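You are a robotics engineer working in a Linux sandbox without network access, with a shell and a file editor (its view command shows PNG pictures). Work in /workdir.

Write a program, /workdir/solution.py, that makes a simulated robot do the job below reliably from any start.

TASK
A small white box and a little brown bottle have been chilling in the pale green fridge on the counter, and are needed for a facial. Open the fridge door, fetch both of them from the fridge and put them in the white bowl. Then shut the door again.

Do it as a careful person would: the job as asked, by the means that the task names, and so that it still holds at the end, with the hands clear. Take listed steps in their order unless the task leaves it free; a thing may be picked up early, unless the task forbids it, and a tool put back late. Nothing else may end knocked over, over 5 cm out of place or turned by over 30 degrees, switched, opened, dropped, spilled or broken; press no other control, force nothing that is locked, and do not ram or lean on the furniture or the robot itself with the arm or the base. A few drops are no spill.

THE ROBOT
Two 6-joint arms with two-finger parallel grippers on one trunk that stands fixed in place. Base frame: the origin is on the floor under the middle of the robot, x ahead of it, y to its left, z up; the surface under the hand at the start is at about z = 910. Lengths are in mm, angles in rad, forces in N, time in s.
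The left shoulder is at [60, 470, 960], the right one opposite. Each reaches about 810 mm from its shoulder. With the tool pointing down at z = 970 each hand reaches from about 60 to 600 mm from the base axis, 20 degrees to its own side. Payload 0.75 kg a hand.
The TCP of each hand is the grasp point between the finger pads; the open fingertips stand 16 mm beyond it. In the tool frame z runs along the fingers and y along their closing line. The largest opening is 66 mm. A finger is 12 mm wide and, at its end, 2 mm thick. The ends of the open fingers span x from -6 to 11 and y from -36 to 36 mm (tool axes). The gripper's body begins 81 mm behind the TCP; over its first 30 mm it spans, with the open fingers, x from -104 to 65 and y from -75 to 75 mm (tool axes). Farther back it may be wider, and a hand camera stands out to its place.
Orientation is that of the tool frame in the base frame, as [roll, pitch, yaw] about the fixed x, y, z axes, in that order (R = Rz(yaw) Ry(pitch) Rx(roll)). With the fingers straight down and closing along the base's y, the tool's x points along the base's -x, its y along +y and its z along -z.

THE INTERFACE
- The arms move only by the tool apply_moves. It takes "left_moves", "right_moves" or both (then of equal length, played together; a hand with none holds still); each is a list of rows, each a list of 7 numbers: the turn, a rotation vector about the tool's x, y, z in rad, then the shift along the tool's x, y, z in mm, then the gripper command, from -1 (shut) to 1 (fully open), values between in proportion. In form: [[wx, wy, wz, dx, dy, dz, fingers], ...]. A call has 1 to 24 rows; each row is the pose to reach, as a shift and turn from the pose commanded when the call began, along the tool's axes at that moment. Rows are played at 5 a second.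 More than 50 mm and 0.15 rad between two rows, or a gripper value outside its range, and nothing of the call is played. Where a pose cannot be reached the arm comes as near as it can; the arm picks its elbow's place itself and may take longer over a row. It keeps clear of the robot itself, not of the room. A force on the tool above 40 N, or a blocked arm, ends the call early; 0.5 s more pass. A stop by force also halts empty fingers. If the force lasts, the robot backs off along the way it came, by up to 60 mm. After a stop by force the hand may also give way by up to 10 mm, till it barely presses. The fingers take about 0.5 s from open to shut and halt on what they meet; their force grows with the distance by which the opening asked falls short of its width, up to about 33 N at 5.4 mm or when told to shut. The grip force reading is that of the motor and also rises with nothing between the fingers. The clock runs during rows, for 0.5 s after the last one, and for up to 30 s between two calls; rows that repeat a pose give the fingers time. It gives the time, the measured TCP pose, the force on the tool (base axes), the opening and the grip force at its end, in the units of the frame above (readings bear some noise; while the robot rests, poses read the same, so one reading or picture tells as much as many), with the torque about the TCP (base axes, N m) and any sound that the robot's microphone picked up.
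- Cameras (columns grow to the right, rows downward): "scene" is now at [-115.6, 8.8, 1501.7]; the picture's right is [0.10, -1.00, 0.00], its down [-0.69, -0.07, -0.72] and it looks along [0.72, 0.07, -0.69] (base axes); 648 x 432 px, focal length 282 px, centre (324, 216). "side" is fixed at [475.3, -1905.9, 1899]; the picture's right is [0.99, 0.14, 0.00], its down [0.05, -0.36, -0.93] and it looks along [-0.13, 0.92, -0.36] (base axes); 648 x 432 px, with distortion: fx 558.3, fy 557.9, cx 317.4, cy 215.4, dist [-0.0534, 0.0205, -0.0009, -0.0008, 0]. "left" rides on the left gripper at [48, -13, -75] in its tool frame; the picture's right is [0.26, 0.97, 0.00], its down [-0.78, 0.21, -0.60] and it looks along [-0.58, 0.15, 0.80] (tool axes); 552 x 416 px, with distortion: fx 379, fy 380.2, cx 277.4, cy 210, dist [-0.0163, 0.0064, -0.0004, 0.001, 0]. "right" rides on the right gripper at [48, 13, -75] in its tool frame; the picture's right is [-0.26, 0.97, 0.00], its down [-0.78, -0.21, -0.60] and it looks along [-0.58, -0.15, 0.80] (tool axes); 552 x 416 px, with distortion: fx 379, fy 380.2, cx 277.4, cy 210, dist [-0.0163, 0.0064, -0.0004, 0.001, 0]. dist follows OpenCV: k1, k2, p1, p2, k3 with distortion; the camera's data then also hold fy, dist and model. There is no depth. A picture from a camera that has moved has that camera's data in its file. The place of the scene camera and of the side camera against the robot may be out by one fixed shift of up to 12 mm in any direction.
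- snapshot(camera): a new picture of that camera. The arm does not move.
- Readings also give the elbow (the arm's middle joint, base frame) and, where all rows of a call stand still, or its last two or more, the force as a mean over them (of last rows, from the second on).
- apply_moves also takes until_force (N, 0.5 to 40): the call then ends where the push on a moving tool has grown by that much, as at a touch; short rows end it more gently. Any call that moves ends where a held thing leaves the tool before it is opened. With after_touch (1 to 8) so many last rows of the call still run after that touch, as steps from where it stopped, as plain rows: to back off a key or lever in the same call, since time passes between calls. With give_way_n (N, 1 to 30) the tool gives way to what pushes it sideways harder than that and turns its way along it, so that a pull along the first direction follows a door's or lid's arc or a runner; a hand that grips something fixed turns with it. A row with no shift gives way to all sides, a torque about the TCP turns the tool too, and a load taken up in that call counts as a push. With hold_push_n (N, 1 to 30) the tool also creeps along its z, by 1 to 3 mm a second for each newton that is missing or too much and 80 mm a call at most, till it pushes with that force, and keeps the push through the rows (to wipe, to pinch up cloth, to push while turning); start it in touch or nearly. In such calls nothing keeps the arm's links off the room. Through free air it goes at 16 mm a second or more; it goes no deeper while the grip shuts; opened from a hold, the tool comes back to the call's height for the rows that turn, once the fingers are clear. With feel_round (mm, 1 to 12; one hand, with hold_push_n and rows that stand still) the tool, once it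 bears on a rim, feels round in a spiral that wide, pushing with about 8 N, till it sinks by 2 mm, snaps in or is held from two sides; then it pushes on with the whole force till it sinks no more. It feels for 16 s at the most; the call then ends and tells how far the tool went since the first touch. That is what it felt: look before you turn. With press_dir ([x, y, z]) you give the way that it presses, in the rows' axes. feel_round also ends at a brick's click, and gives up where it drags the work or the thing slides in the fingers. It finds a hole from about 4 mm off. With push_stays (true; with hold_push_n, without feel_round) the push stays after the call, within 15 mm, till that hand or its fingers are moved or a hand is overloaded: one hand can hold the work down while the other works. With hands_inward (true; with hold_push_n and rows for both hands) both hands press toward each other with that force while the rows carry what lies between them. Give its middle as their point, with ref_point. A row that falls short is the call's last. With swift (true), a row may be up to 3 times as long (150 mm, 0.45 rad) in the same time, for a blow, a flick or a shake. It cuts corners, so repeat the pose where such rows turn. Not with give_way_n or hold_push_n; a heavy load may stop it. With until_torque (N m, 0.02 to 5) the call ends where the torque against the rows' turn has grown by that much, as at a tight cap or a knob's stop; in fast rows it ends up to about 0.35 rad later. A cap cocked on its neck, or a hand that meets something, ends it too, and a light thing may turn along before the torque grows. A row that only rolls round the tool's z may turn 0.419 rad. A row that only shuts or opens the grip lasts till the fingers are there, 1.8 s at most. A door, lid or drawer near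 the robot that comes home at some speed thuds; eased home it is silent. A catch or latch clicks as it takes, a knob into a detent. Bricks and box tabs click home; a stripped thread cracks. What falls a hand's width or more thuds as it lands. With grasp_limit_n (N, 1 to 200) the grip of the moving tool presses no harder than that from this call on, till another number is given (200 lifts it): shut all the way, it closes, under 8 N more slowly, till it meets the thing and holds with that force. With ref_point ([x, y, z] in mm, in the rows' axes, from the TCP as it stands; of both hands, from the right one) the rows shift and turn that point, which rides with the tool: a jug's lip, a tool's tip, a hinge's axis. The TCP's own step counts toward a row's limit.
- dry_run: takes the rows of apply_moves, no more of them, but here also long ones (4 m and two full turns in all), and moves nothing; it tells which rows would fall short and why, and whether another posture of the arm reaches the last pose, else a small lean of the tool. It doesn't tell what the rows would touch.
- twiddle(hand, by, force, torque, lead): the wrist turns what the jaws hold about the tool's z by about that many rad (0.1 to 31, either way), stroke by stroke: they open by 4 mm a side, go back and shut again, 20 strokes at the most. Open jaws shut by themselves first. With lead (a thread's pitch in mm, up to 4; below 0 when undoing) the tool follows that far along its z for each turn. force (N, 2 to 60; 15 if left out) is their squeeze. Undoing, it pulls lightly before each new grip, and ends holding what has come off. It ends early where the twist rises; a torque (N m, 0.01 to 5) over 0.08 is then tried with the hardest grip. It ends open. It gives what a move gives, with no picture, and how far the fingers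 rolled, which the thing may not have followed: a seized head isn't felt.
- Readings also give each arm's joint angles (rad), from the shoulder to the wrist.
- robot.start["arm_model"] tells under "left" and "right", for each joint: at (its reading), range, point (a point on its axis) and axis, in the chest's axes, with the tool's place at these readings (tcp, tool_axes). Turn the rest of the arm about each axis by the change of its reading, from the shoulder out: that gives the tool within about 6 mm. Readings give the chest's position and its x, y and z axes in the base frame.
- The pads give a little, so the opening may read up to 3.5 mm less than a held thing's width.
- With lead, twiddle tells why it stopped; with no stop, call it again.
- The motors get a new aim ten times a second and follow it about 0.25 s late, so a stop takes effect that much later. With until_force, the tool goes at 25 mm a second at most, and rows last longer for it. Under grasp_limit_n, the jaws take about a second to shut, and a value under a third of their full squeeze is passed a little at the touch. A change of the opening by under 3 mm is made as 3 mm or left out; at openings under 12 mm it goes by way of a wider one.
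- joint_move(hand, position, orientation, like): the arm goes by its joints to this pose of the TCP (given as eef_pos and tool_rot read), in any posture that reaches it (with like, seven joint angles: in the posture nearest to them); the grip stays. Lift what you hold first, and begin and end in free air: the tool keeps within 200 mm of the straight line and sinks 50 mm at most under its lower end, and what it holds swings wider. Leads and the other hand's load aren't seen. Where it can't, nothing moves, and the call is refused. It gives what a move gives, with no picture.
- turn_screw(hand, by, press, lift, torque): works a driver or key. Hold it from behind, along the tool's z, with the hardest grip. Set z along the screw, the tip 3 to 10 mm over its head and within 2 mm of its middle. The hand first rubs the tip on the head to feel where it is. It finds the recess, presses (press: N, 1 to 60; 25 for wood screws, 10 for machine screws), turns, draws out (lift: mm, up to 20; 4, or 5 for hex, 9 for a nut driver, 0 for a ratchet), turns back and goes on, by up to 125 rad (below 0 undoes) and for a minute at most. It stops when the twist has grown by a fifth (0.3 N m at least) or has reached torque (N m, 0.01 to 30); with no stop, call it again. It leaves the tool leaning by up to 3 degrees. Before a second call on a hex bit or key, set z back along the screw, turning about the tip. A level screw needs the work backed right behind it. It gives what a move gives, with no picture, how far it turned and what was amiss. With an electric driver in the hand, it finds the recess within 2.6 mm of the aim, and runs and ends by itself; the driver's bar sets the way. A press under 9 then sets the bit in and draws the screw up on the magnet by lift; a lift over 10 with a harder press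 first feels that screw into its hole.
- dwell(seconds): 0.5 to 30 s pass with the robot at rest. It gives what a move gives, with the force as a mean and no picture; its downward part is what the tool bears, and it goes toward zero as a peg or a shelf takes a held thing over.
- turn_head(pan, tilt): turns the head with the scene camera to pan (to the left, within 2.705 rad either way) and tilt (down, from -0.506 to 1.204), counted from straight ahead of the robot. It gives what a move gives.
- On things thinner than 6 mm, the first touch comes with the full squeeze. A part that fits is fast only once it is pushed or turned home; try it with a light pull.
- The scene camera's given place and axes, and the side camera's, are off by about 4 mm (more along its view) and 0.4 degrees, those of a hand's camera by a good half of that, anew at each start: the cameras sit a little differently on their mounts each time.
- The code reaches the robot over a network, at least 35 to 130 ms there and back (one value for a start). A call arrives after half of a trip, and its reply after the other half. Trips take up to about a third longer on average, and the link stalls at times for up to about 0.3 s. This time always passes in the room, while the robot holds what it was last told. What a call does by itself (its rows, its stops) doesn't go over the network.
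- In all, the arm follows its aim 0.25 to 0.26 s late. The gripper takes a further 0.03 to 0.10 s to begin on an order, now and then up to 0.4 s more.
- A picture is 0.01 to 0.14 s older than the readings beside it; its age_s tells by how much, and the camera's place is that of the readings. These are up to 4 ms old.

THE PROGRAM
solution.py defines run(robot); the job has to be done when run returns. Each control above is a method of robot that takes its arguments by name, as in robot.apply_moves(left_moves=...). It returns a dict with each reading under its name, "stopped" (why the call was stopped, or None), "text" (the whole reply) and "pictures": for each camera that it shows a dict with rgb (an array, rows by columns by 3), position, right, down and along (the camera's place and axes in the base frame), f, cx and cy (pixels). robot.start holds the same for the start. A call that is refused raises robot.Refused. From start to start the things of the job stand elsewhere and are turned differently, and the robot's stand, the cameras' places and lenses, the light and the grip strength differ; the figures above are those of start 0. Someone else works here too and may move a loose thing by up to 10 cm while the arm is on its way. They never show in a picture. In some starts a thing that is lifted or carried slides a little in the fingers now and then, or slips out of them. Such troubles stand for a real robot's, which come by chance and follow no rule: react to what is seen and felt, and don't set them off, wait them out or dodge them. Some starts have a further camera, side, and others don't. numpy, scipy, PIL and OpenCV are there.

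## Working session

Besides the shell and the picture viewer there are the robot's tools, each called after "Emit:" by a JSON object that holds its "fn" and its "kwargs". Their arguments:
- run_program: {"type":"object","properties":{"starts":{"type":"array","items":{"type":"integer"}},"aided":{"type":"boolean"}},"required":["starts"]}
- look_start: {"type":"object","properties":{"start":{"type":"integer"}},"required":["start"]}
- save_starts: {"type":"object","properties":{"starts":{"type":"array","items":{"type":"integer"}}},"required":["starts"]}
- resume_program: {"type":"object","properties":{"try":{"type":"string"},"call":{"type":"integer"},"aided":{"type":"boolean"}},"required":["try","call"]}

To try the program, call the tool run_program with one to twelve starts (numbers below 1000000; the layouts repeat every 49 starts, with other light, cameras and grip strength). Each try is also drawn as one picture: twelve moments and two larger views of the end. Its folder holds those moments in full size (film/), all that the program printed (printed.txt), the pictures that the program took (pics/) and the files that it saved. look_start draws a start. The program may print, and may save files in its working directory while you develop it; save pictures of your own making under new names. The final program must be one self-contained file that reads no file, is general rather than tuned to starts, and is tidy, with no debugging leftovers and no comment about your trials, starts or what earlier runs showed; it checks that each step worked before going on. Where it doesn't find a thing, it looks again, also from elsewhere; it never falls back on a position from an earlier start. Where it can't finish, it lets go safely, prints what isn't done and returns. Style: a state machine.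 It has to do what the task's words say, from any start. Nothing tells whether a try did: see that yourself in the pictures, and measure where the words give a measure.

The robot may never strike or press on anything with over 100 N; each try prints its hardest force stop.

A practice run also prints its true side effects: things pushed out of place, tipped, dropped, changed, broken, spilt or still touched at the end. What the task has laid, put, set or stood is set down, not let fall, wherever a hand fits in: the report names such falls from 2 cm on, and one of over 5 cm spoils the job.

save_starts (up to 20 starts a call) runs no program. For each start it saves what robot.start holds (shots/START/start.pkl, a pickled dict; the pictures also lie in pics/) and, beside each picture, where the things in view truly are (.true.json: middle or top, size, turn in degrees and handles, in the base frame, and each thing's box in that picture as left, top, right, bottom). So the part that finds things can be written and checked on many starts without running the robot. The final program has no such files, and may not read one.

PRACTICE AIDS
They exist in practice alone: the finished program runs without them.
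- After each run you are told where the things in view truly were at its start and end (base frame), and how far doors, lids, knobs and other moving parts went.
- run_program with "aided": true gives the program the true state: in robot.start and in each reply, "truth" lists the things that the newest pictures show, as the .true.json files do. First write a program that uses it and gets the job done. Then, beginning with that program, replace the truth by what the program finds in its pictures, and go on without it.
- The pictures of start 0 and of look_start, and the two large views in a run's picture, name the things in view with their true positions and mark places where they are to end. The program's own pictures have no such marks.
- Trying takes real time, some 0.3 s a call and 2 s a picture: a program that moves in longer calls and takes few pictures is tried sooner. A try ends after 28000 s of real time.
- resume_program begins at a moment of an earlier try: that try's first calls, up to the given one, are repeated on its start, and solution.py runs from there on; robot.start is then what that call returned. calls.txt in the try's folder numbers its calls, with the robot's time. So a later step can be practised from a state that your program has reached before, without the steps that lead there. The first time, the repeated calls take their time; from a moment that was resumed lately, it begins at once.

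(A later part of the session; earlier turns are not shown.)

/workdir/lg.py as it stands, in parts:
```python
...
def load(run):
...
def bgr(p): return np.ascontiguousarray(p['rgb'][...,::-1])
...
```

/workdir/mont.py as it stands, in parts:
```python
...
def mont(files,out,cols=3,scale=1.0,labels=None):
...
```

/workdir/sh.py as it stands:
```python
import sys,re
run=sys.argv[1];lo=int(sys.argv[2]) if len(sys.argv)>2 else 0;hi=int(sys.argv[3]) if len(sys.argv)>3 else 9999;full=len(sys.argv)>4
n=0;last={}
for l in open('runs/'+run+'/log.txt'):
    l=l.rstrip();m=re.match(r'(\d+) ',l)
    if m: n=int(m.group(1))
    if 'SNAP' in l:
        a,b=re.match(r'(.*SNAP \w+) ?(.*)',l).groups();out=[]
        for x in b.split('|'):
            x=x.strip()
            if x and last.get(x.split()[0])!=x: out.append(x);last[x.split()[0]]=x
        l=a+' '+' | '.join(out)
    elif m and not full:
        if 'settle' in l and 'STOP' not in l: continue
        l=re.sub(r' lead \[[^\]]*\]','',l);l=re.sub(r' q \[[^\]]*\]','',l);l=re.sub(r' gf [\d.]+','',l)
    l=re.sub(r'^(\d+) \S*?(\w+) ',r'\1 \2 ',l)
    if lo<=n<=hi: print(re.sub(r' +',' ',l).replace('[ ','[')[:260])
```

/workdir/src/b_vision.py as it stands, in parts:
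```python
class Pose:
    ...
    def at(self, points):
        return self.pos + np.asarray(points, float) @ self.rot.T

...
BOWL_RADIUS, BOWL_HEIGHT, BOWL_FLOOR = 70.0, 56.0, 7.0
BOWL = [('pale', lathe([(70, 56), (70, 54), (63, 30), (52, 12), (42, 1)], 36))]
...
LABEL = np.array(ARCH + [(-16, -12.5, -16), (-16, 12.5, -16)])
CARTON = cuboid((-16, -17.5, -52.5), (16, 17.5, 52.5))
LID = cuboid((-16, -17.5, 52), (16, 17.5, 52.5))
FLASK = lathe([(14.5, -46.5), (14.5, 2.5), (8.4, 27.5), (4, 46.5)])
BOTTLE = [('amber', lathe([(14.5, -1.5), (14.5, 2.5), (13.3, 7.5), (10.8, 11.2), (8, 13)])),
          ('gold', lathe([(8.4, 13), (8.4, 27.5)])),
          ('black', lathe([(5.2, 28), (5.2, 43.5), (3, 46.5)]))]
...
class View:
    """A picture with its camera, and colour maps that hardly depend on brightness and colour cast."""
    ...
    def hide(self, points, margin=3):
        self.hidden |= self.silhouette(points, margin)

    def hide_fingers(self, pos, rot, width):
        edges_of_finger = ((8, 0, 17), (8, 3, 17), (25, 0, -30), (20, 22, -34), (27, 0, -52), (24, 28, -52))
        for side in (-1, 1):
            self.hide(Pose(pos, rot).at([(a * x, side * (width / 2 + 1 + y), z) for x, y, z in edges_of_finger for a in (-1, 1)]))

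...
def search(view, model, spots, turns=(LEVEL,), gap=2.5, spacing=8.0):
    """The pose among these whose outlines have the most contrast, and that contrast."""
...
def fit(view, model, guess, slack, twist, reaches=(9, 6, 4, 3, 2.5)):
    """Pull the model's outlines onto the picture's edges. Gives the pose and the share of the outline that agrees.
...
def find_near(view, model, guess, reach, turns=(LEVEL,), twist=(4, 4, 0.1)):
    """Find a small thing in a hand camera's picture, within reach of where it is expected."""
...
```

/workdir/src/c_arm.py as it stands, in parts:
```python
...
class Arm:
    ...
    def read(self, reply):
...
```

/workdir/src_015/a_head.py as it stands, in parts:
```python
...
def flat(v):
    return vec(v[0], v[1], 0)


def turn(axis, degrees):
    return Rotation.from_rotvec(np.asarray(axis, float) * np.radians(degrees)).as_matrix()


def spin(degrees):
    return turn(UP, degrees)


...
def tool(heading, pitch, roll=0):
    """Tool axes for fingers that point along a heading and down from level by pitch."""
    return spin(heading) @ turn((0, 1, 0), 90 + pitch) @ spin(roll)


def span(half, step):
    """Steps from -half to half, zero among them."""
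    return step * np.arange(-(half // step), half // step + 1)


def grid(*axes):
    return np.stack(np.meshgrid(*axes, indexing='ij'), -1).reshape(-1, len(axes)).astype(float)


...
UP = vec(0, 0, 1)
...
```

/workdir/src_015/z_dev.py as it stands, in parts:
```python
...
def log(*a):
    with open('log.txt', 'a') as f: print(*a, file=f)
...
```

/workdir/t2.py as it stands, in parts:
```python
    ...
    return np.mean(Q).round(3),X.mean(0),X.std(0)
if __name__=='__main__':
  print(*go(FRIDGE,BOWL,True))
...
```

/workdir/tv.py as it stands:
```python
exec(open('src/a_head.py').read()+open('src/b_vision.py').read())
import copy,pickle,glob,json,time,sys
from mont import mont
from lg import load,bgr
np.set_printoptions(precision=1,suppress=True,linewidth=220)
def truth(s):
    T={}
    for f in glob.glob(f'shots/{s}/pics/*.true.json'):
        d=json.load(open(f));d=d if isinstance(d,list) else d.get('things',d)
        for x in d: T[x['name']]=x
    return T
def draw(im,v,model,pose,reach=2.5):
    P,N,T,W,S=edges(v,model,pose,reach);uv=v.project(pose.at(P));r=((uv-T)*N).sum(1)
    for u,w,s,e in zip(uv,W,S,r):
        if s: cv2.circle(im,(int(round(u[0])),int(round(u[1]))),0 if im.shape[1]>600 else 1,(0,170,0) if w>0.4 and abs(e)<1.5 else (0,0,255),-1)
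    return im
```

View /workdir/m.png

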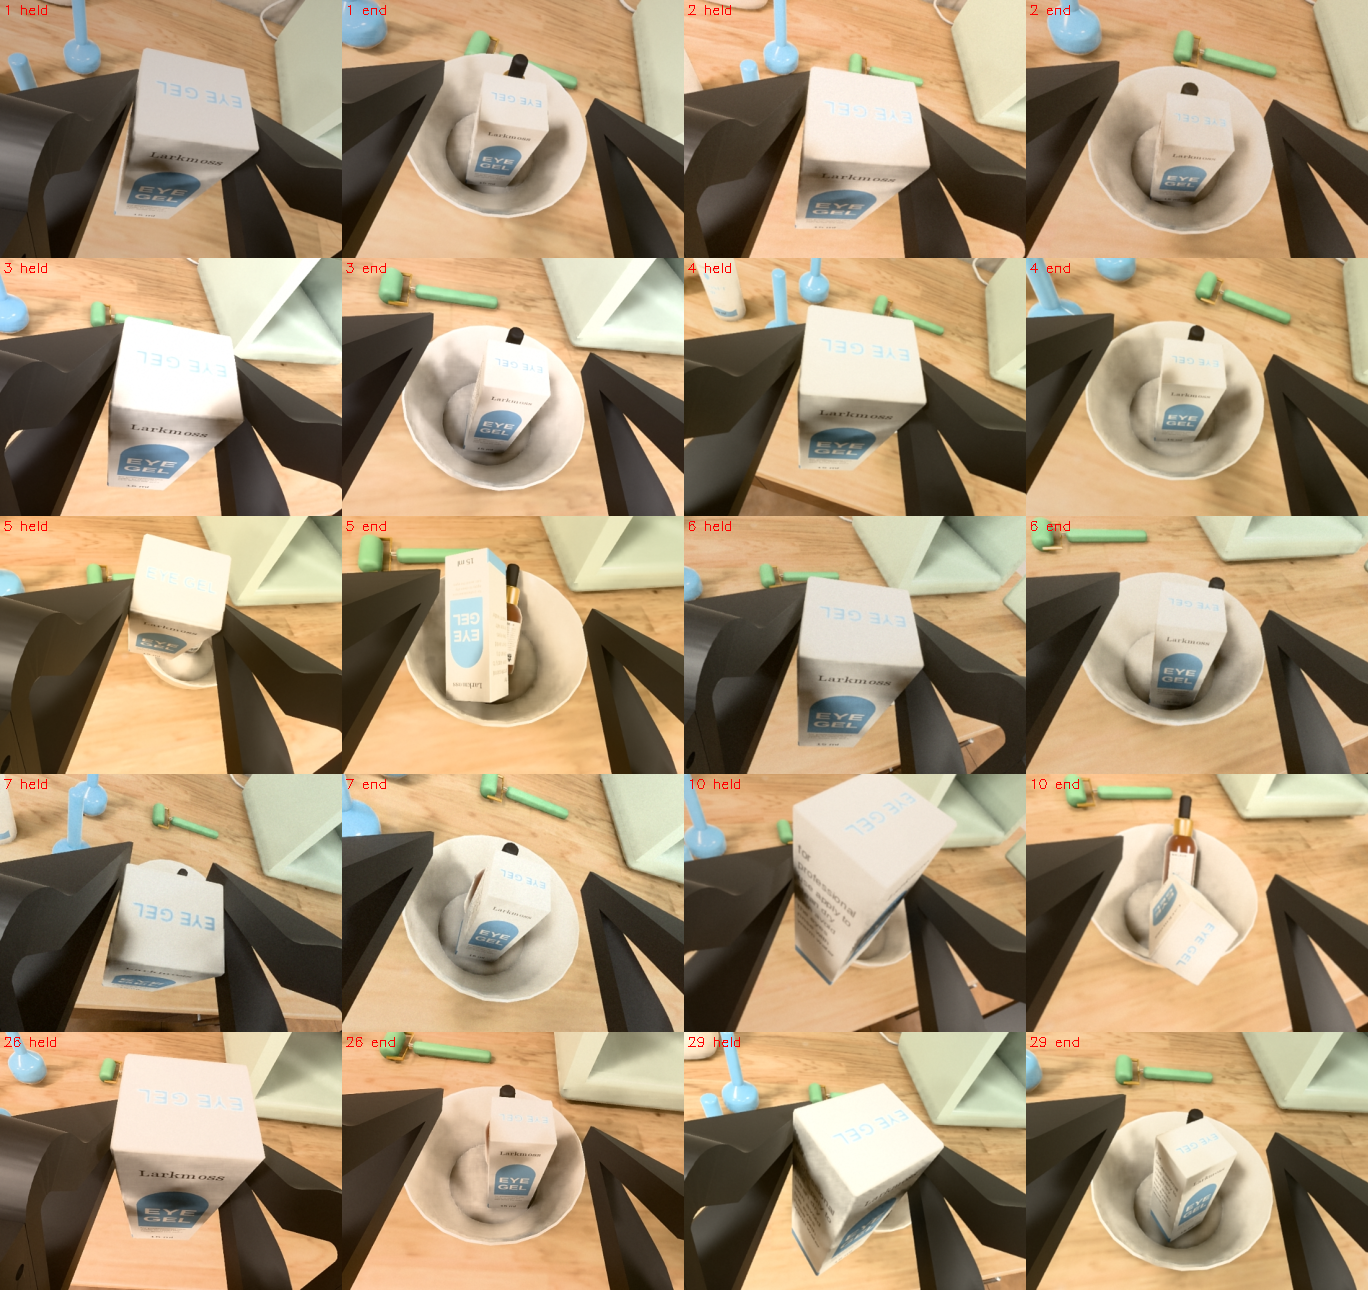

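```bash
cd /workdir && python3 sh.py 019_start5 | sed -n '/slipped/,/== shut_door/p' | head -90; ls runs/019_start5; 
```

```text
!! pick: the box slipped out of the fingers
81 grip l t104 at [430.5 -45. 1091.2] err [1.4 0.8 12.3] F [-1.6 3.6 -1. ] w 66.0
== find_item
82 withdraw l t105 at [351. -28.2 1135.9] err [2.6 -3.7 -4.1] F [1.1 1.6 -8.2] w 66.0
83 withdraw l t107 at [303.4 188.1 1193.2] err [0.6 -3.7 13.2] F [2.7 -11. 4.9] w 66.0
84 travel l t108 at [278.4 298.9 1206.3] err [-1.6 -1.1 6.3] F [2.8 -7.5 7.6] w 66.0
85 overview SNAP scene box [400, -60, 926] 78.0 90
 see_bowl [407.6 179.5 910. ] q1.00 s0.66
 see_cabinet [609.6 -53.8 910. ] -0.7 q0.68 s0.50
 see_in_fridge box [513. -103.7 1010.5] s0.05
 see_anywhere box False False 1320 [356. -60. 962.5] [0. 0. 1.] s0.69
 see_anywhere box False True 1168 [392. -64. 926.5] [-1. 0.3 0. ] s0.69
 see_anywhere box True False 1430 [513. -100.7 1010.5] [0. 0. 1.] s0.05
 see_anywhere box True True 1965 [489.7 -40.4 974.5] [-0.7 0.7 0. ] s0.18
== pick
 plan box merit 15.9 0 22.5 room 18 stretch 506
86 pick l t111 at [286.9 -26. 1044.1] err [-1.7 1.6 13.8] F [-1.5 -3. 4.6] w 66.0
89 look SNAP left 
 item [16.8 13.6 -36.9] [-3.3 -2.1 6.1] q0.46
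90 pick l t115 at [329.2 -32.5 978.9] err [1.2 -0.2 0.8] F [-2.1 -0.4 4.6] w 66.0
91 look SNAP left 
 item [16.9 15.1 -26.9] [-4.6 -2.9 6.2] q0.48
92 pick l t116 at [354.1 -35.9 973.9] err [-0.3 1.4 -2.7] F [-5.6 16.5 1.9] w 66.0
94 look SNAP left 
 item [18.2 14.3 -18.7] [-6. -9. 6.5] q0.60
95 pick l t118 at [374. -44.1 975.4] err [-0.5 -0.6 -0. ] F [-6.2 17.3 1.3] w 66.0
96 grip l t123 at [374.8 -44.9 975.5] err [0.3 -1.4 0.1] F [-5.6 11.1 2.2] w 0.0
!! pick: the fingers missed the box
97 grip l t125 at [374.9 -45.1 975.6] err [0.4 -1.6 0.2] F [-4.7 12. 2.4] w 66.0
== find_item
98 withdraw l t127 at [295.9 -27.4 1118.8] err [1.7 -5.4 -21.2] F [0.2 0.2 -8.3] w 66.0
99 withdraw l t128 at [286. 188.3 1174.7] err [1.3 -4.4 -5.3] F [-1.3 -11.4 5.8] w 66.0
100 travel l t130 at [278.4 298.9 1201.2] err [-1.6 -1.1 1.2] F [0. -1.6 -8.5] w 66.0
101 overview SNAP scene 
 see_bowl [407.6 179.5 910. ] q1.00 s0.66
 see_cabinet [609.5 -53.8 910. ] -0.7 q0.69 s0.50
 see_in_fridge box [512.9 -103.7 1010.5] s0.06
 see_anywhere box False False 1174 [356. -60. 962.5] [0. 0. 1.] s0.69
 see_anywhere box False True 1033 [392. -64. 926.5] [-1. 0.3 0. ] s0.69
 see_anywhere box True False 1426 [512.9 -100.7 1010.5] [0. 0. 1.] s0.06
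 see_anywhere box True True 1959 [489.7 -40.4 974.5] [-0.7 0.7 0. ] s0.18
== pick
 plan box merit 15.9 0 22.5 room 18 stretch 564
102 travel l t131 at [278.1 300.4 1202.1] err [-1.9 0.4 2.1] F [1.2 -3.3 -6.8] w 66.0
103 joint_move l t134 at [338.6 240.1 1158.7] err [58.6 -59.9 -41.3] F [-9.1 8.2 -10.8] w 66.0
104 pick l t136 at [335.7 -29.6 1003.6] err [-3.3 1.1 -1.2] F [2. -5.6 6.6] w 66.0
107 look SNAP left 
 item [8.7 15.3 -5.2] [0.4 3.1 7.2] q0.99
108 pick l t140 at [347.2 -39.5 977.6] err [2.1 1.6 -1.1] F [-10.4 27.3 -7.9] w 66.0
110 look SNAP left 
 item [9.2 14.4 -5. ] [0.7 2.6 7.3] q1.00
111 pick l t142 at [355.7 -46.1 953. ] err [-1.1 -2.5 2.1] F [-2.3 3.3 3.2] w 66.0
114 look SNAP left 
 item [10.6 14. -5.5] [0.6 1.9 7.3] q0.96
115 pick l t145 at [368. -43.9 930.7] err [0.3 1.4 3.9] F [2.3 -6.6 7.1] w 66.0
116 grip l t148 at [369.1 -44.2 926.1] err [1.4 1.1 -0.7] F [9.7 -23.7 11.2] w 35.5
117 carry l t150 at [368.1 -41.8 951. ] err [1.5 3.3 -5.8] F [-10.8 23.2 -7.2] w 35.2
118 carry l t151 at [361.3 -41.4 952.1] err [3.1 2.6 -16.7] F [-4.9 12.7 -8.4] w 35.2
119 carry l t152 at [333.1 -40.3 975.4] err [3.3 -0.1 -21.4] F [14.1 -32.6 5.7] w 35.5
120 withdraw l t154 at [290. -14.4 1098.2] err [-5.6 21.2 -41.8] F [1.8 -4.9 -5. ] w 35.5
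121 withdraw l t156 at [291.6 180.1 1178.4] err [6.4 -8. -1.6] F [6.7 -13. 9.3] w 35.5
122 joint_move l t159 at [280. 295.8 1198.3] err [-5.2 107.7 18.3] F [0.7 -8.6 8.4] w 35.4
== place
123 carry l t160 at [279.7 297.7 1114.1] err [-0.3 -2.3 0.1] F [0.2 -10.5 5.7] w 35.4
124 carry l t161 at [326.7 267.9 1117.2] err [-2.6 1.7 3.2] F [-2. -1.7 5.6] w 35.4
125 overview SNAP scene box [353, 253, 1081] -108.0 21
 see_bowl [407.2 179.4 910. ] q1.00 s0.67
126 look SNAP left 
 held [-17.3 0.2 -21.7] [-7.5 -14.5 -15. ] q0.22
127 carry l t164 at [395.6 197.4 1109.6] err [-2.7 2.2 -4.4] F [-8.4 7.4 -4. ] w 35.4
128 overview SNAP scene box [421, 183, 1072] -108.0 20
 see_bowl [407.3 179.3 910. ] q0.98 s0.58
129 carry l t166 at [406.4 192.1 1024.2] err [-0.6 -0.8 3.5] F [0.2 -3.8 6.1] w 35.4
131 carry l t168 at [408.6 190.7 998. ] err [-1.3 -1.4 1.3] F [1.1 -3.3 7.4] w 35.5
132 grip l t170 at [408.6 191.6 996.3] err [-1.3 -0.5 -0.4] F [1.4 0.6 4.8] w 51.4
133 place l t171 at [380.2 199.9 1026.3] err [1.5 -0.5 -8.8] F [8.7 -9.5 -2. ] w 51.4
== check_bowl
134 sight_bowl l t172 at [376.7 201.3 1042.9] err [-1. 0.7 -15.1] F [3. 0.6 -8.5] w 66.0
135 look SNAP left bottle [436, 174, 950] 80.0 60 | box [419, 200, 965] -111.0 115
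 sight_bowl [16.4 8.8 1.7] q0.78
 marks box 4873
== find_item
136 withdraw l t174 at [297.1 222.1 1127.6] err [-0.2 0.1 -12.4] F [3.9 -0.6 -8.7] w 66.0
137 travel l t175 at [279.4 293.3 1194. ] err [-0.6 -6.7 -6. ] F [-0.2 -1.2 -8.9] w 66.0
138 overview SNAP scene 
 see_bowl [407.4 179.7 910. ] q0.86 s0.62
 see_cabinet [609.5 -53.8 910. ] -0.7 q0.69 s0.50
== clear_way
 lack -24.2
== shut_door
calls.txt
film
film.png
log.pkl
log.txt
pics
printed.txt
solution.py
```

```bash
cd /workdir && cat t17.py; grep -c held_foot runs/01[4-9]*/log.txt | grep -v ':0' | tr '\n' ' '
```

```text
from tv import *
TOP = cuboid((-16, -17.5, 52), (16, 17.5, 52.5))
def held(view,pos,rot,lean,model,grip_height,depth,yaws):
    upright = rot @ tool(0, lean, 180).T
    model=[(n,p-UP*grip_height) for n,p in model]
    spots=Pose(pos,rot).at(grid(span(14,2),span(3,3),span(12,2)-depth))
    turns=[turn(rot[:,1],a)@upright@spin(b) for a in span(40,5) for b in yaws]
    rough,s=search(view,model,spots,turns,gap=8,spacing=16)
    seen,q=fit(view,model,rough,(4,4,4),(4,4,4),(12,8,5,4,3))
    return seen,q,s,model,upright
ims=[];lab=[]
for s,lean,around in ((0,15,-30),(15,12.5,-40),(8,20,-10)):
    for t,c,r in load(f'runs/015_start{s}'):
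        if 'held_foot' in t:
            p,R,w,q=r['arms']['left']
            for model in ([('white',CARTON),('blue',LABEL)],[('white',TOP),('white',CARTON),('blue',LABEL)],[('white',TOP),('blue',LABEL)]):
                v=View(r['pictures'][c]);t0=time.time()
                seen,qq,sc,m,up=held(v,p,R,lean,model,33.5,6,span(20,5)-around*0.8)
                print(s,'q%.2f s%.2f'%(qq,sc),'rel',R.T@(seen.pos-p),Rotation.from_matrix(up.T@seen.rot).as_euler('zyx',degrees=True),'foot',seen.at(-UP*86)-p,'%.1fs'%(time.time()-t0))
                ims.append(draw(bgr(r['pictures'][c]),v,m,seen));lab.append(str(s))
mont(ims,'m.png',3,0.7,lab)
runs/015_start0/log.txt:1 runs/015_start15/log.txt:1 runs/015_start8/log.txt:1 runs/017_start0/log.txt:2 runs/017_start15/log.txt:2 runs/017_start8/log.txt:2 runs/019_start1/log.txt:2 runs/019_start10/log.txt:2 runs/019_start2/log.txt:2 runs/019_start26/log.txt:2 runs/019_start29/log.txt:2 runs/019_start3/log.txt:2 runs/019_start4/log.txt:2 runs/019_start46/log.txt:1 runs/019_start5/log.txt:2 runs/019_start6/log.txt:2 runs/019_start7/log.txt:2 
```

```bash
cd /workdir && cat > t21.py <<'E'
from tv import *
import re
def data():
    out=[]
    for run in sorted(glob.glob('runs/01[579]_start*')+glob.glob('runs/02*_start*')):
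        txt=open(run+'/log.txt').read()
        for t,c,r in load(run):
            if 'held_foot' in t:
                pre=txt[:txt.index('\n%d '%r['n'])]
                name,around,lean=re.findall(r'plan (\w+) merit \S+ (\S+) (\S+)',pre)[-1]
                out.append((run[5:],name,float(around),float(lean),r))
    return out
def paper(v):
    r,g,b=np.moveaxis(v.colour,-1,0);light=(r+g+b)/3;bright=light>=np.percentile(light,85)
    l=light-np.median(light[bright]);c=(b-r)-np.median((b-r)[bright])
    return np.minimum(np.clip(l,-1.5,0.1)*1.5,np.clip(c,-0.5,0.1)*3+0.1)
def held(view,pos,rot,lean,model,grip_height,depth,yaws):
    upright = rot @ tool(0, lean, 180).T
    model=[(n,p-UP*grip_height) for n,p in model]
    spots=Pose(pos,rot).at(grid(span(27,3),[0],span(27,3)))
    res=[]
    for a in span(40,10):
        turns=[turn(rot[:,1],a+d)@upright@spin(b) for d in (-3,3) for b in yaws]
        rough,s=search(view,model,spots,turns,gap=10,spacing=20)
        seen,q=fit(view,model,rough,(4,4,4),(4,4,4),(14,10,7,5,4,3))
        res.append((q,s,seen))
    q,s,seen=max(res,key=lambda x:x[0])
    return seen,q,s,model,upright,[round(x[0],2) for x in res]
if __name__=='__main__':
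  ims=[];lab=[]
  for run,name,around,lean,r in data():
    if name!='box': continue
    p,R,w,q=r['arms']['left']
    v=View(r['pictures']['left']);t0=time.time();v.maps['paper']=paper(v)
    model=[('white',LID),('paper',CARTON),('blue',LABEL)]
    yaws=span(6,6)+5 if w<39 else span(16,8)-around
    seen,qq,sc,m,up,al=held(v,p,R,lean,model,33.5,6,yaws)
    print(run,w,around,'q%.2f s%.2f'%(qq,sc),'rel',R.T@(seen.pos-p),Rotation.from_matrix(up.T@seen.rot).as_euler('zyx',degrees=True),'tilt',r['TR']['box'].get('tilt'),'foot',seen.at(-UP*86)-p,'%.1fs'%(time.time()-t0),*al)
    ims.append(draw(bgr(r['pictures']['left']),v,m,seen));lab.append(run)
  mont(ims,'m.png',4,0.62,lab)
E
python3 t21.py
```

```text
015_start0 42.7 -30.0 q0.53 s0.45 rel [-1.7 -0.9 -7.6] [25.  -7.7 -1.9] tilt 2 foot [  2.5  -2.  -84.9] 0.6s 0.27 0.17 0.19 0.4 0.53 0.52 0.37 0.36 0.3
015_start15 43.7 -40.0 q0.80 s0.36 rel [-6.7 -1.5 -1.7] [ 38.2 -31.7  -5. ] tilt 29 foot [ 36.3 -19.8 -79.6] 0.6s 0.17 0.15 0.12 0.19 0.23 0.62 0.78 0.79 0.8
015_start8 35.3 -5.0 q0.77 s0.52 rel [ 0.8  0.8 -5.4] [7.1 1.  0.2] tilt 1 foot [ -7.8  -0.5 -83.1] 0.5s 0.15 0.43 0.44 0.77 0.77 0.53 0.39 0.38 0.43
017_start0 34.3 -25.0 q0.78 s0.44 rel [ -4.5   0.1 -11.3] [ 7.2 -3.4  4.1] tilt 1 foot [ -6.    8.1 -86. ] 0.4s 0.33 0.35 0.27 0.39 0.77 0.78 0.34 0.34 0.47
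017_start15 42.1 -30.0 q0.81 s0.38 rel [-0.7 -2.3 -8.4] [28.9 -1.7 -0.6] tilt 2 foot [ -5.9   4.3 -83.9] 0.5s 0.16 0.17 0.28 0.81 0.8 0.74 0.31 0.29 0.4
017_start8 35.3 -5.0 q0.75 s0.43 rel [-0.9  0.1 -6.3] [7.4 0.8 0.1] tilt 0 foot [ -9.   -0.5 -84.5] 0.4s 0.47 0.36 0.48 0.75 0.75 0.51 0.46 0.38 0.36
019_start1 35.4 -10.0 q0.75 s0.46 rel [-0.1  2.6 -6.4] [ 4.8 -2.   1.1] tilt 0 foot [ -4.2  -0.2 -83.8] 0.3s 0.2 0.32 0.39 0.37 0.75 0.44 0.22 0.25 0.14
019_start10 44.7 -50.0 q0.40 s0.23 rel [13.9  0.3 -5.5] [60.3 -4.6 -0.7] tilt 5 foot [  6.3  -4.4 -70.7] 0.5s 0.13 0.06 0.17 0.26 0.38 0.4 0.24 0.24 0.33
019_start2 34.6 -20.0 q0.72 s0.34 rel [-5.  -0.3 -9.9] [ 7.5 -3.2 -0.3] tilt 1 foot [ -7.3   0.7 -87.6] 0.4s 0.35 0.37 0.44 0.72 0.71 0.72 0.43 0.4 0.5
019_start26 36.0 -10.0 q0.75 s0.33 rel [  8.9  -1.3 -10.4] [ 5.5 -3.4 -7.2] tilt 3 foot [ -2.5  -8.5 -73. ] 0.4s 0.37 0.17 0.2 0.69 0.75 0.46 0.47 0.19 0.19
019_start29 42.8 -40.0 q0.71 s0.37 rel [-1.2  0.2 -9.7] [41.  -2.9 -1.4] tilt 1 foot [ -6.6   0.3 -84.4] 0.4s 0.15 0.15 0.14 0.7 0.69 0.71 0.36 0.21 0.39
019_start3 34.3 -20.0 q0.67 s0.47 rel [ -2.9  -2.7 -10.9] [ 3.9 -2.5 -0.7] tilt 3 foot [ -7.4   4.4 -85.4] 0.4s 0.14 0.24 0.2 0.67 0.67 0.63 0.48 0.28 0.3
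019_start4 36.1 -10.0 q0.71 s0.36 rel [-0.6 -2.8 -6.1] [ 7.4 -0.9 -1.3] tilt 1 foot [ -5.1   0.5 -84.2] 0.3s 0.24 0.3 0.23 0.71 0.71 0.51 0.36 0.32 0.2
019_start5 35.4 0.0 q0.66 s0.33 rel [ 3.5 -0.2 23.8] [  0.4 -21.1  -0.4] tilt 21 foot [ 51.7 -14.3 -86.5] 0.3s 0.29 0.43 0.58 0.58 0.3 0.65 0.66 0.49 0.24
019_start6 34.2 -15.0 q0.68 s0.46 rel [-4.1 -1.  -7.1] [ 5.9  2.  -2.7] tilt 3 foot [-10.2   0.1 -87.4] 0.4s 0.23 0.33 0.66 0.68 0.68 0.47 0.33 0.48 0.34
019_start7 33.6 -20.0 q0.80 s0.42 rel [-15.4  -0.4  -8.3] [  3.2 -11.1   2.9] tilt 9 foot [  3.8   4.6 -96.5] 0.3s 0.32 0.21 0.25 0.34 0.32 0.8 0.8 0.35 0.52
```

View /workdir/m.png

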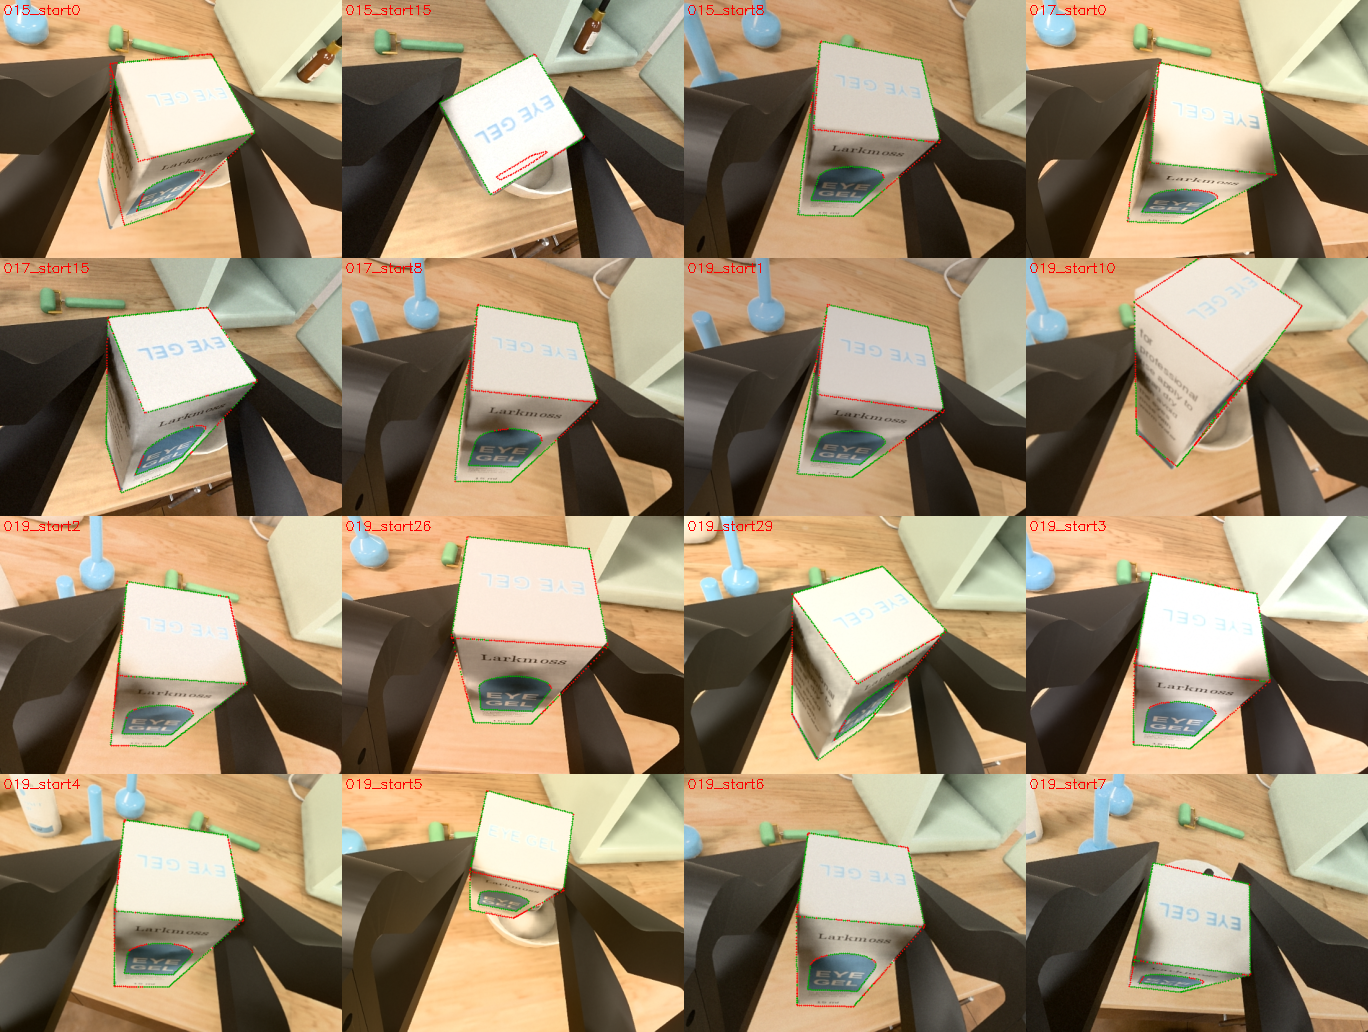

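```bash
cd /workdir && cat > t22.py <<'E'
from t21 import *
def best_fit(view, model, spots, turns, gap, slack, twist, reaches):
    res=[fit(view, model, search(view, model, spots, [rot], gap, 2*gap)[0], slack, twist, reaches) for rot in turns]
    return max(res,key=lambda x:x[1])
ims=[];lab=[]
for run,name,around,lean,r in data():
    if name!=sys.argv[1]: continue
    p,R,w,q=r['arms']['left']
    v=View(r['pictures']['left']);t0=time.time();v.maps['paper']=paper(v)
    if name=='box': model=[('white',LID),('paper',CARTON),('blue',LABEL)];yaws=[0,7] if w<39 else span(16,8)-around;gh=33.5;hh=52.5
    else: model=BOTTLE;yaws=[0];gh=20.5;hh=46.5
    up = R @ tool(0, lean, 180).T
    m=[(n,x-UP*gh) for n,x in model]
    spots=Pose(p,R).at(grid(span(27,3),span(3,3),span(27,3)))
    seen,qq=best_fit(v,m,spots,[turn(R[:,1],a)@up@spin(b) for a in span(42,7) for b in yaws],10,(4,4,4),(4,4,4),(14,10,7,5,4,3))
    print(run,w,around,'q%.2f'%(qq),'rel',R.T@(seen.pos-p),Rotation.from_matrix(up.T@seen.rot).as_euler('zyx',degrees=True),'tilt',r['TR'][name].get('tilt'),'foot',seen.at(-UP*(gh+hh))-p,'%.1fs'%(time.time()-t0))
    ims.append(draw(bgr(r['pictures']['left']),v,m,seen));lab.append(run)
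mont(ims,'m.png',5,0.55,lab)
E
python3 t22.py box; python3 t22.py bottle
```

```text
015_start0 42.7 -30.0 q0.81 rel [-2.6 -0.4 -6.6] [27.8 -4.5  4.4] tilt 2 foot [  0.8   7.7 -86.2] 2.5s
015_start15 43.7 -40.0 q0.81 rel [-6.7 -1.5 -1.8] [ 38.2 -31.5  -5. ] tilt 29 foot [ 36.  -19.7 -79.8] 2.3s
015_start8 35.3 -5.0 q0.77 rel [ 0.8  0.8 -5.5] [7.1 0.9 0.2] tilt 1 foot [ -7.8  -0.5 -83.1] 1.0s
017_start0 34.3 -25.0 q0.78 rel [ -4.5   0.1 -11.3] [ 7.2 -3.4  4.1] tilt 1 foot [ -6.1   8.1 -86. ] 0.9s
017_start15 42.1 -30.0 q0.80 rel [-0.6 -2.3 -8.4] [28.9 -1.8 -0.7] tilt 2 foot [ -5.8   4.1 -83.9] 2.4s
017_start8 35.3 -5.0 q0.76 rel [-0.9  0.1 -6.4] [7.3 0.7 0.1] tilt 0 foot [ -8.9  -0.5 -84.5] 1.0s
019_start1 35.4 -10.0 q0.75 rel [-0.2  2.7 -5.9] [ 5.1 -1.6  1.2] tilt 0 foot [ -4.4  -0.2 -84.1] 1.0s
019_start10 44.7 -50.0 q0.58 rel [13.9  0.1 -3.6] [54.2 -1.9 -1.1] tilt 5 foot [  4.1  -3.9 -71.5] 2.7s
019_start2 34.6 -20.0 q0.72 rel [-5.1 -0.2 -9.8] [ 7.3 -3.2 -0.3] tilt 1 foot [ -7.1   0.6 -87.7] 1.1s
019_start26 36.0 -10.0 q0.75 rel [  8.9  -1.3 -10.4] [ 5.5 -3.4 -7.2] tilt 3 foot [ -2.5  -8.5 -73. ] 1.1s
019_start29 42.8 -40.0 q0.75 rel [-1.5  0.7 -8.6] [41.3 -1.7 -0.6] tilt 1 foot [ -7.2   1.1 -85.1] 2.3s
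019_start3 34.3 -20.0 q0.70 rel [ -3.   -2.7 -11.1] [ 3.9 -2.7 -0.7] tilt 3 foot [ -7.3   4.4 -85.3] 0.9s
019_start4 36.1 -10.0 q0.71 rel [-0.6 -2.8 -6.1] [ 7.5 -0.9 -1.3] tilt 1 foot [ -5.1   0.5 -84.2] 1.0s
019_start5 35.4 0.0 q0.67 rel [ 3.4 -0.2 23.8] [  0.3 -21.1  -0.4] tilt 21 foot [ 51.7 -14.3 -86.5] 1.0s
019_start6 34.2 -15.0 q0.69 rel [-4.1 -1.  -7.1] [ 5.9  2.  -2.7] tilt 3 foot [-10.2   0.1 -87.4] 1.0s
019_start7 33.6 -20.0 q0.80 rel [-15.4  -0.4  -8.3] [  3.2 -11.1   2.9] tilt 9 foot [  3.8   4.6 -96.5] 0.9s
017_start0 11.7 -15.0 q0.45 rel [ 0.  -1.8 -5.5] [-1.1 -1.8  3.7] tilt 1 foot [ -1.7   7.4 -63.9] 0.3s
017_start15 12.4 -15.0 q0.55 rel [ 2.  -3.8 -8.1] [-0.2 -0.4 -1.9] tilt 2 foot [ -5.2   4.5 -61. ] 0.3s
017_start8 18.6 -15.0 q0.54 rel [ 1.7 -4.7 -5.1] [-0.9  3.  -1.2] tilt 2 foot [ -8.9   2.7 -62.7] 0.3s
019_start1 11.2 -15.0 q0.47 rel [ 0.1  2.4 -6.3] [-2.2  0.5  1.6] tilt 1 foot [ -7.1  -0.5 -63.6] 0.3s
019_start10 11.7 -20.0 q0.51 rel [ 1.5  0.4 -6.7] [ 3.7  1.8 -0.5] tilt 0 foot [ -8.1   2.8 -62.6] 0.3s
019_start2 11.8 -15.0 q0.46 rel [-1.3 -1.1 -6.2] [-0.1 -2.1  2.2] tilt 1 foot [ -4.2   4.3 -64.6] 0.3s
019_start26 11.2 -15.0 q0.51 rel [ 1.5  0.  -6.3] [ 0.5 -0.2 -2.2] tilt 4 foot [ -5.6  -1.3 -62.5] 0.3s
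019_start29 12.0 -20.0 q0.54 rel [-1.  -0.5 -5. ] [ 4.9 -0.7 -0.6] tilt 1 foot [ -4.8   1.8 -65.5] 0.3s
019_start3 11.9 -15.0 q0.49 rel [-0.2 -3.9 -7.2] [-2.  -1.9  2.2] tilt 1 foot [ -2.9   8.3 -63. ] 0.3s
019_start4 12.5 -15.0 q0.51 rel [ 1.2 -3.9 -5.8] [-2.4 -0.9 -1.9] tilt 2 foot [ -4.4   1.3 -63. ] 0.3s
019_start46 12.2 -10.0 q0.47 rel [ 2.6 -2.3 -6.5] [-0.8  0.4 -0.9] tilt 1 foot [ -5.5   3.1 -61.4] 0.3s
019_start5 11.5 -15.0 q0.48 rel [ 2.2 -2.  -6. ] [-1.6  0.2 -2. ] tilt 1 foot [ -5.1   1.9 -61.9] 0.3s
019_start6 11.0 -15.0 q0.56 rel [ 1.5 -1.8 -6.3] [2.2 4.9 0.5] tilt 2 foot [ -8.2   5.2 -62.2] 0.3s
019_start7 12.6 -15.0 q0.51 rel [ 0.7 -1.5 -7.1] [ 1.  -2.   3.5] tilt 5 foot [ -2.9   6.1 -62.1] 0.3s
```

View /workdir/m.png

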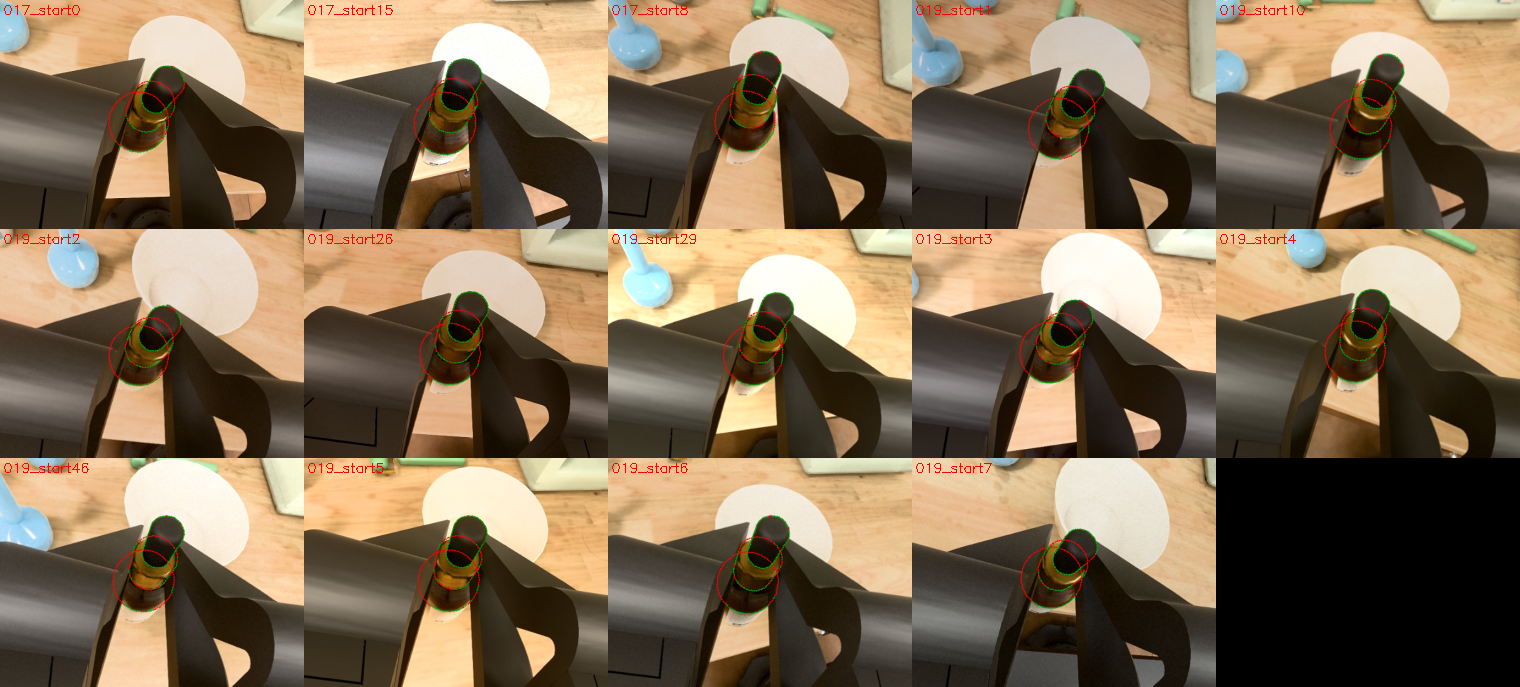

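```bash
cd /workdir && cat > t23.py <<'E'
from tv import *
import re
RIM=[('pale', BOWL[0][1] - UP * BOWL_HEIGHT)]
def nums(s): return np.array([float(x) for x in s.split()])
for run in sorted(glob.glob('runs/019_start*')):
    txt=open(run+'/log.txt').read();L=load(run)
    looks=[r for t,c,r in L if 'sight_bowl' in t]
    out=[]
    for r in looks[:2]:
        p,R,w,q=r['arms']['left'];v=View(r['pictures']['left']);v.hide_fingers(p,R,w)
        b=np.array(r['TR']['bowl']['centre'],float);rim=Pose(flat(b)+UP*966)
        s0,q0=find_near(v,RIM,rim,45,twist=(2,2,0.1))
        s1,q1=fit(v,RIM,s0,(10,10,10),(6,6,.1),(4,3,2.5));s1,q1=fit(v,RIM,s1,(10,10,10),(6,6,.1),(3,2.5))
        rv=Rotation.from_matrix(s1.rot).as_rotvec()*57.3
        corr=p+s1.rot.T@(s1.pos-p)
        print(run[5:],r['n'],'shift',s0.pos-rim.pos,'tilt0',Rotation.from_matrix(s0.rot).as_rotvec()[:2]*57.3,'tilt',rv[:2],'corrected',corr-rim.pos,'q%.2f %.2f'%(q0,q1))
    # true shift while hovering: TCP + held centre - truth
    for i,(t,c,r) in enumerate(L):
        if 'held_foot' in t:
            name=re.findall(r'plan (\w+) merit',txt[:txt.index('\n%d '%r['n'])])[-1]
            nx=[x for tt,cc,x in L[i:] if 'check_bowl' in tt][0]
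            seg=txt[txt.index('\n%d '%r['n']):txt.index('\n%d '%nx['n'])]
            rel=nums(re.findall(r'held \[(.*?)\]',seg)[0]);at=nums(re.findall(r'place.grip l t\d+ at \[(.*?)\]',seg)[0])
            p,R,w,q=L[i+1][2]['arms']['left']
            gh=33.5 if name=='box' else 20.5
            print('     ',name,'true shift',at+R@rel-UP*gh-np.array(nx['TR'][name]['centre']),'tilt',nx['TR'][name].get('tilt'))
E
python3 t23.py
```

```text
019_start1 7 shift [10.   4.3  2.1] tilt0 [ 1.7 -0.1] tilt [ 1.8 -0.2] corrected [9.7 1.2 2.4] q0.85 0.85
019_start1 65 shift [ 7.6  5.1 -0.5] tilt0 [2.  0.2] tilt [2.1 0.2] corrected [ 7.9  1.9 -0.5] q0.86 0.86
      bottle true shift [6.3 1.5 5. ] tilt 0
      box true shift [8.3 1.1 4.2] tilt 0
019_start10 7 shift [ 0.4  6.2 -4.8] tilt0 [-0.3  1.7] tilt [-0.3  1.8] corrected [ 4.8  7.  -4. ] q1.00 1.00
019_start10 61 shift [ 5.2 11.2 -5. ] tilt0 [0.2 1.5] tilt [0.2 1.5] corrected [ 7.5 10.9 -3.7] q1.00 1.00
      bottle true shift [ 8.5  9.4 -0.6] tilt 0
      box true shift [ -9.6  21.7 -15.3] tilt 48
019_start2 7 shift [ 3.9  5.6 -5.3] tilt0 [3.1 0.5] tilt [3.3 0.5] corrected [ 5.  -2.3 -1.7] q1.00 1.00
019_start2 63 shift [10.1 -2.7 10.5] tilt0 [ 1.7 -2.5] tilt [ 1.8 -2.6] corrected [ 6.7 -5.   8.5] q1.00 1.00
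      bottle true shift [13.5 -6.3  2. ] tilt 0
      box true shift [12. -3.  9.] tilt 0
019_start26 7 shift [ -0.6 -10.8   4.4] tilt0 [-5.8  2.5] tilt [-5.9  2.5] corrected [5.4 3.2 0.6] q0.99 0.99
019_start26 93 shift [-2.  -6.6 -7.8] tilt0 [-5.8  1.3] tilt [-6.   1.3] corrected [ 0.2  3.2 -5.7] q0.98 0.98
      bottle true shift [-2.5 -5.3  5. ] tilt 0
      box true shift [-6.6  9.4  5.6] tilt 0
019_start29 7 shift [-2.9 -4.7  0.2] tilt0 [-0.8  0.6] tilt [-0.8  0.6] corrected [-1.3 -2.8  0. ] q1.00 1.00
019_start29 66 shift [-4.5 -9.9  0.3] tilt0 [-1.4 -0.1] tilt [-1.5 -0.1] corrected [-4.6 -7.7 -0.1] q1.00 1.00
      bottle true shift [-9.2 -7.2  0.1] tilt 0
      box true shift [-4.9 -9.2  5.1] tilt 0
019_start3 7 shift [ 4.7  5.  -2.1] tilt0 [ 2.9 -0.6] tilt [ 3.1 -0.7] corrected [ 3.  -2.4  1. ] q0.96 0.95
019_start3 64 shift [2.8 1.5 3.1] tilt0 [ 2.8 -1.5] tilt [ 2.8 -1.5] corrected [ 0.7 -2.5  2.8] q0.99 0.99
      bottle true shift [-0.3  1.9 -0.2] tilt 0
      box true shift [0.  5.3 5.6] tilt 0
019_start4 7 shift [-6.6 -2.3  1. ] tilt0 [-0.9  0.5] tilt [-0.9  0.6] corrected [-5.7 -0.8  1.5] q1.00 1.00
019_start4 67 shift [-6.  -2.8  2.7] tilt0 [-1.   0.3] tilt [-1.   0.3] corrected [-5.5 -1.3  3.1] q1.00 1.00
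      bottle true shift [-9.8  1.4  4.3] tilt 0
      box true shift [-9.7  1.7  6.5] tilt 0
019_start46 7 shift [  3.8  10.6 -11.1] tilt0 [1.4 2.5] tilt [1.5 2.6] corrected [10.3  6.8 -5.5] q0.96 0.97
019_start46 62 shift [11.6  9.6  2.8] tilt0 [ 0.9 -0.2] tilt [ 0.9 -0.2] corrected [11.4  8.5  2.8] q0.88 0.88
      bottle true shift [20.   0.9  6.7] tilt 0
019_start48 7 shift [-2.5  1.7  1.3] tilt0 [-2.9  2.8] tilt [-3.   2.9] corrected [4.5 9.  2.5] q0.99 0.99
019_start5 7 shift [ 1.2  0.9 -6.1] tilt0 [-1.8  3.2] tilt [-1.8  3.4] corrected [ 9.5  5.4 -3.6] q0.99 0.99
019_start5 64 shift [ 8.1  5.6 -1.9] tilt0 [-2.3  0.9] tilt [-2.4  1. ] corrected [ 9.4  9.  -1.3] q0.99 0.99
      bottle true shift [10.9  7.  -2.8] tilt 0
      box true shift [-36.3  -1.6  -9.5] tilt 115
019_start6 7 shift [  0.9   7.7 -10.9] tilt0 [-1.5  4.5] tilt [-1.5  4.8] corrected [12.9 11.6 -7.6] q1.00 1.00
019_start6 63 shift [  8.8  23.9 -14.3] tilt0 [-0.4  3.9] tilt [-0.3  4.1] corrected [ 15.1  24.5 -10.3] q1.00 1.00
      bottle true shift [18.2 22.7 -7.1] tilt 0
      box true shift [ 20.8  27.4 -10.9] tilt 0
019_start7 7 shift [ 14.3  23.9 -10.7] tilt0 [ 9.  -2.9] tilt [ 9.9 -2.8] corrected [ 6.6 -0.7 -4.8] q1.00 1.00
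019_start7 91 shift [14.3  9.5  7.1] tilt0 [ 8.8 -3.5] tilt [ 9.  -3.7] corrected [ 9.8 -1.6  8.1] q1.00 1.00
      bottle true shift [17.1  9.2  7.2] tilt 0
      box true shift [-3.8 13.   2. ] tilt 0
```

```bash
cd /workdir && cat > t24.py <<'E'
from t21 import *
RIM=[('pale', BOWL[0][1] - UP * BOWL_HEIGHT)]
ims=[];lab=[]
for run,name,around,lean,r in data():
    if not run.startswith('019'): continue
    p,R,w,q=r['arms']['left'];v=View(r['pictures']['left']);v.hide_fingers(p,R,w)
    up = R @ tool(0, lean, 180).T
    v.hide(Pose(p-R[:,2]*7,up).at((FLASK if name=='bottle' else CARTON)-UP*(20.5 if name=='bottle' else 33.5)),12)
    b=np.array(r['TR']['bowl']['centre'],float);rim=Pose(flat(b)+UP*966)
    s1,q1=find_near(v,RIM,rim,45,twist=(5,5,0.1))
    rv=Rotation.from_matrix(s1.rot).as_rotvec()*57.3
    corr=p+s1.rot.T@(s1.pos-p)
    print(run,name,'tilt',rv[:2],'corrected',corr-rim.pos,'q%.2f'%q1)
    im=draw(bgr(r['pictures']['left']),v,RIM,s1);im[v.hidden>0]=im[v.hidden>0]//2+np.uint8([90,0,0])
    if name=='bottle': ims.append(im);lab.append(run)
mont(ims,'m.png',4,0.6,lab)
E
python3 t24.py
```

```text
019_start1 bottle tilt [ 2.2 -1.3] corrected [ 4.9  3.6 -3.1] q0.76
019_start1 box tilt [ 0.2 -0.3] corrected [-37.9  12.4 -40.2] q0.00
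019_start10 bottle tilt [-0.2  1. ] corrected [ 6.1 12.7 -6.7] q1.00
019_start10 box tilt [-0.3 -0.4] corrected [-25.1  29.2 -28.9] q0.02
019_start2 bottle tilt [ 1.8 -2.7] corrected [ 9.2 -1.3  9.9] q1.00
019_start2 box tilt [-0.3  0.9] corrected [ 20.4 -30.6  58.5] q0.07
019_start26 bottle tilt [-6.   0.7] corrected [ 0.5  6.  -6.5] q1.00
019_start26 box tilt [2.1 7.2] corrected [22.  11.2 78.3] q0.38
019_start29 bottle tilt [-1.7 -0.8] corrected [-5.1 -5.5 -0.2] q1.00
019_start29 box tilt [-0.2 -0.3] corrected [-40.6  46.8 -18.6] q0.06
019_start3 bottle tilt [ 2.7 -1.8] corrected [ 0.  -2.6  3. ] q1.00
019_start3 box tilt [-0.3 -1.2] corrected [28.4 40.5 34.1] q0.05
019_start4 bottle tilt [-1.1 -0.2] corrected [-6.5 -0.6  2.7] q1.00
019_start4 box tilt [-5.   1.6] corrected [ 49.2 -18.9  23.3] q0.22
019_start46 bottle tilt [ 1.2 -0.3] corrected [11.2 11.3  0.2] q0.83
019_start5 bottle tilt [-2.5  0.8] corrected [11.5 12.1 -2. ] q1.00
019_start5 box tilt [0.7 1.5] corrected [20.9 48.5 27.3] q0.04
019_start6 bottle tilt [-0.2  4.4] corrected [ 12.8  23.7 -14.9] q1.00
019_start6 box tilt [3.4 4.6] corrected [40.3 62.8 32.7] q0.07
019_start7 bottle tilt [ 8.3 -3.6] corrected [ 9.3 -1.8  8.2] q0.94
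019_start7 box tilt [-0.6 -0.1] corrected [-20.1  -1.4 -36.4] q0.14
```

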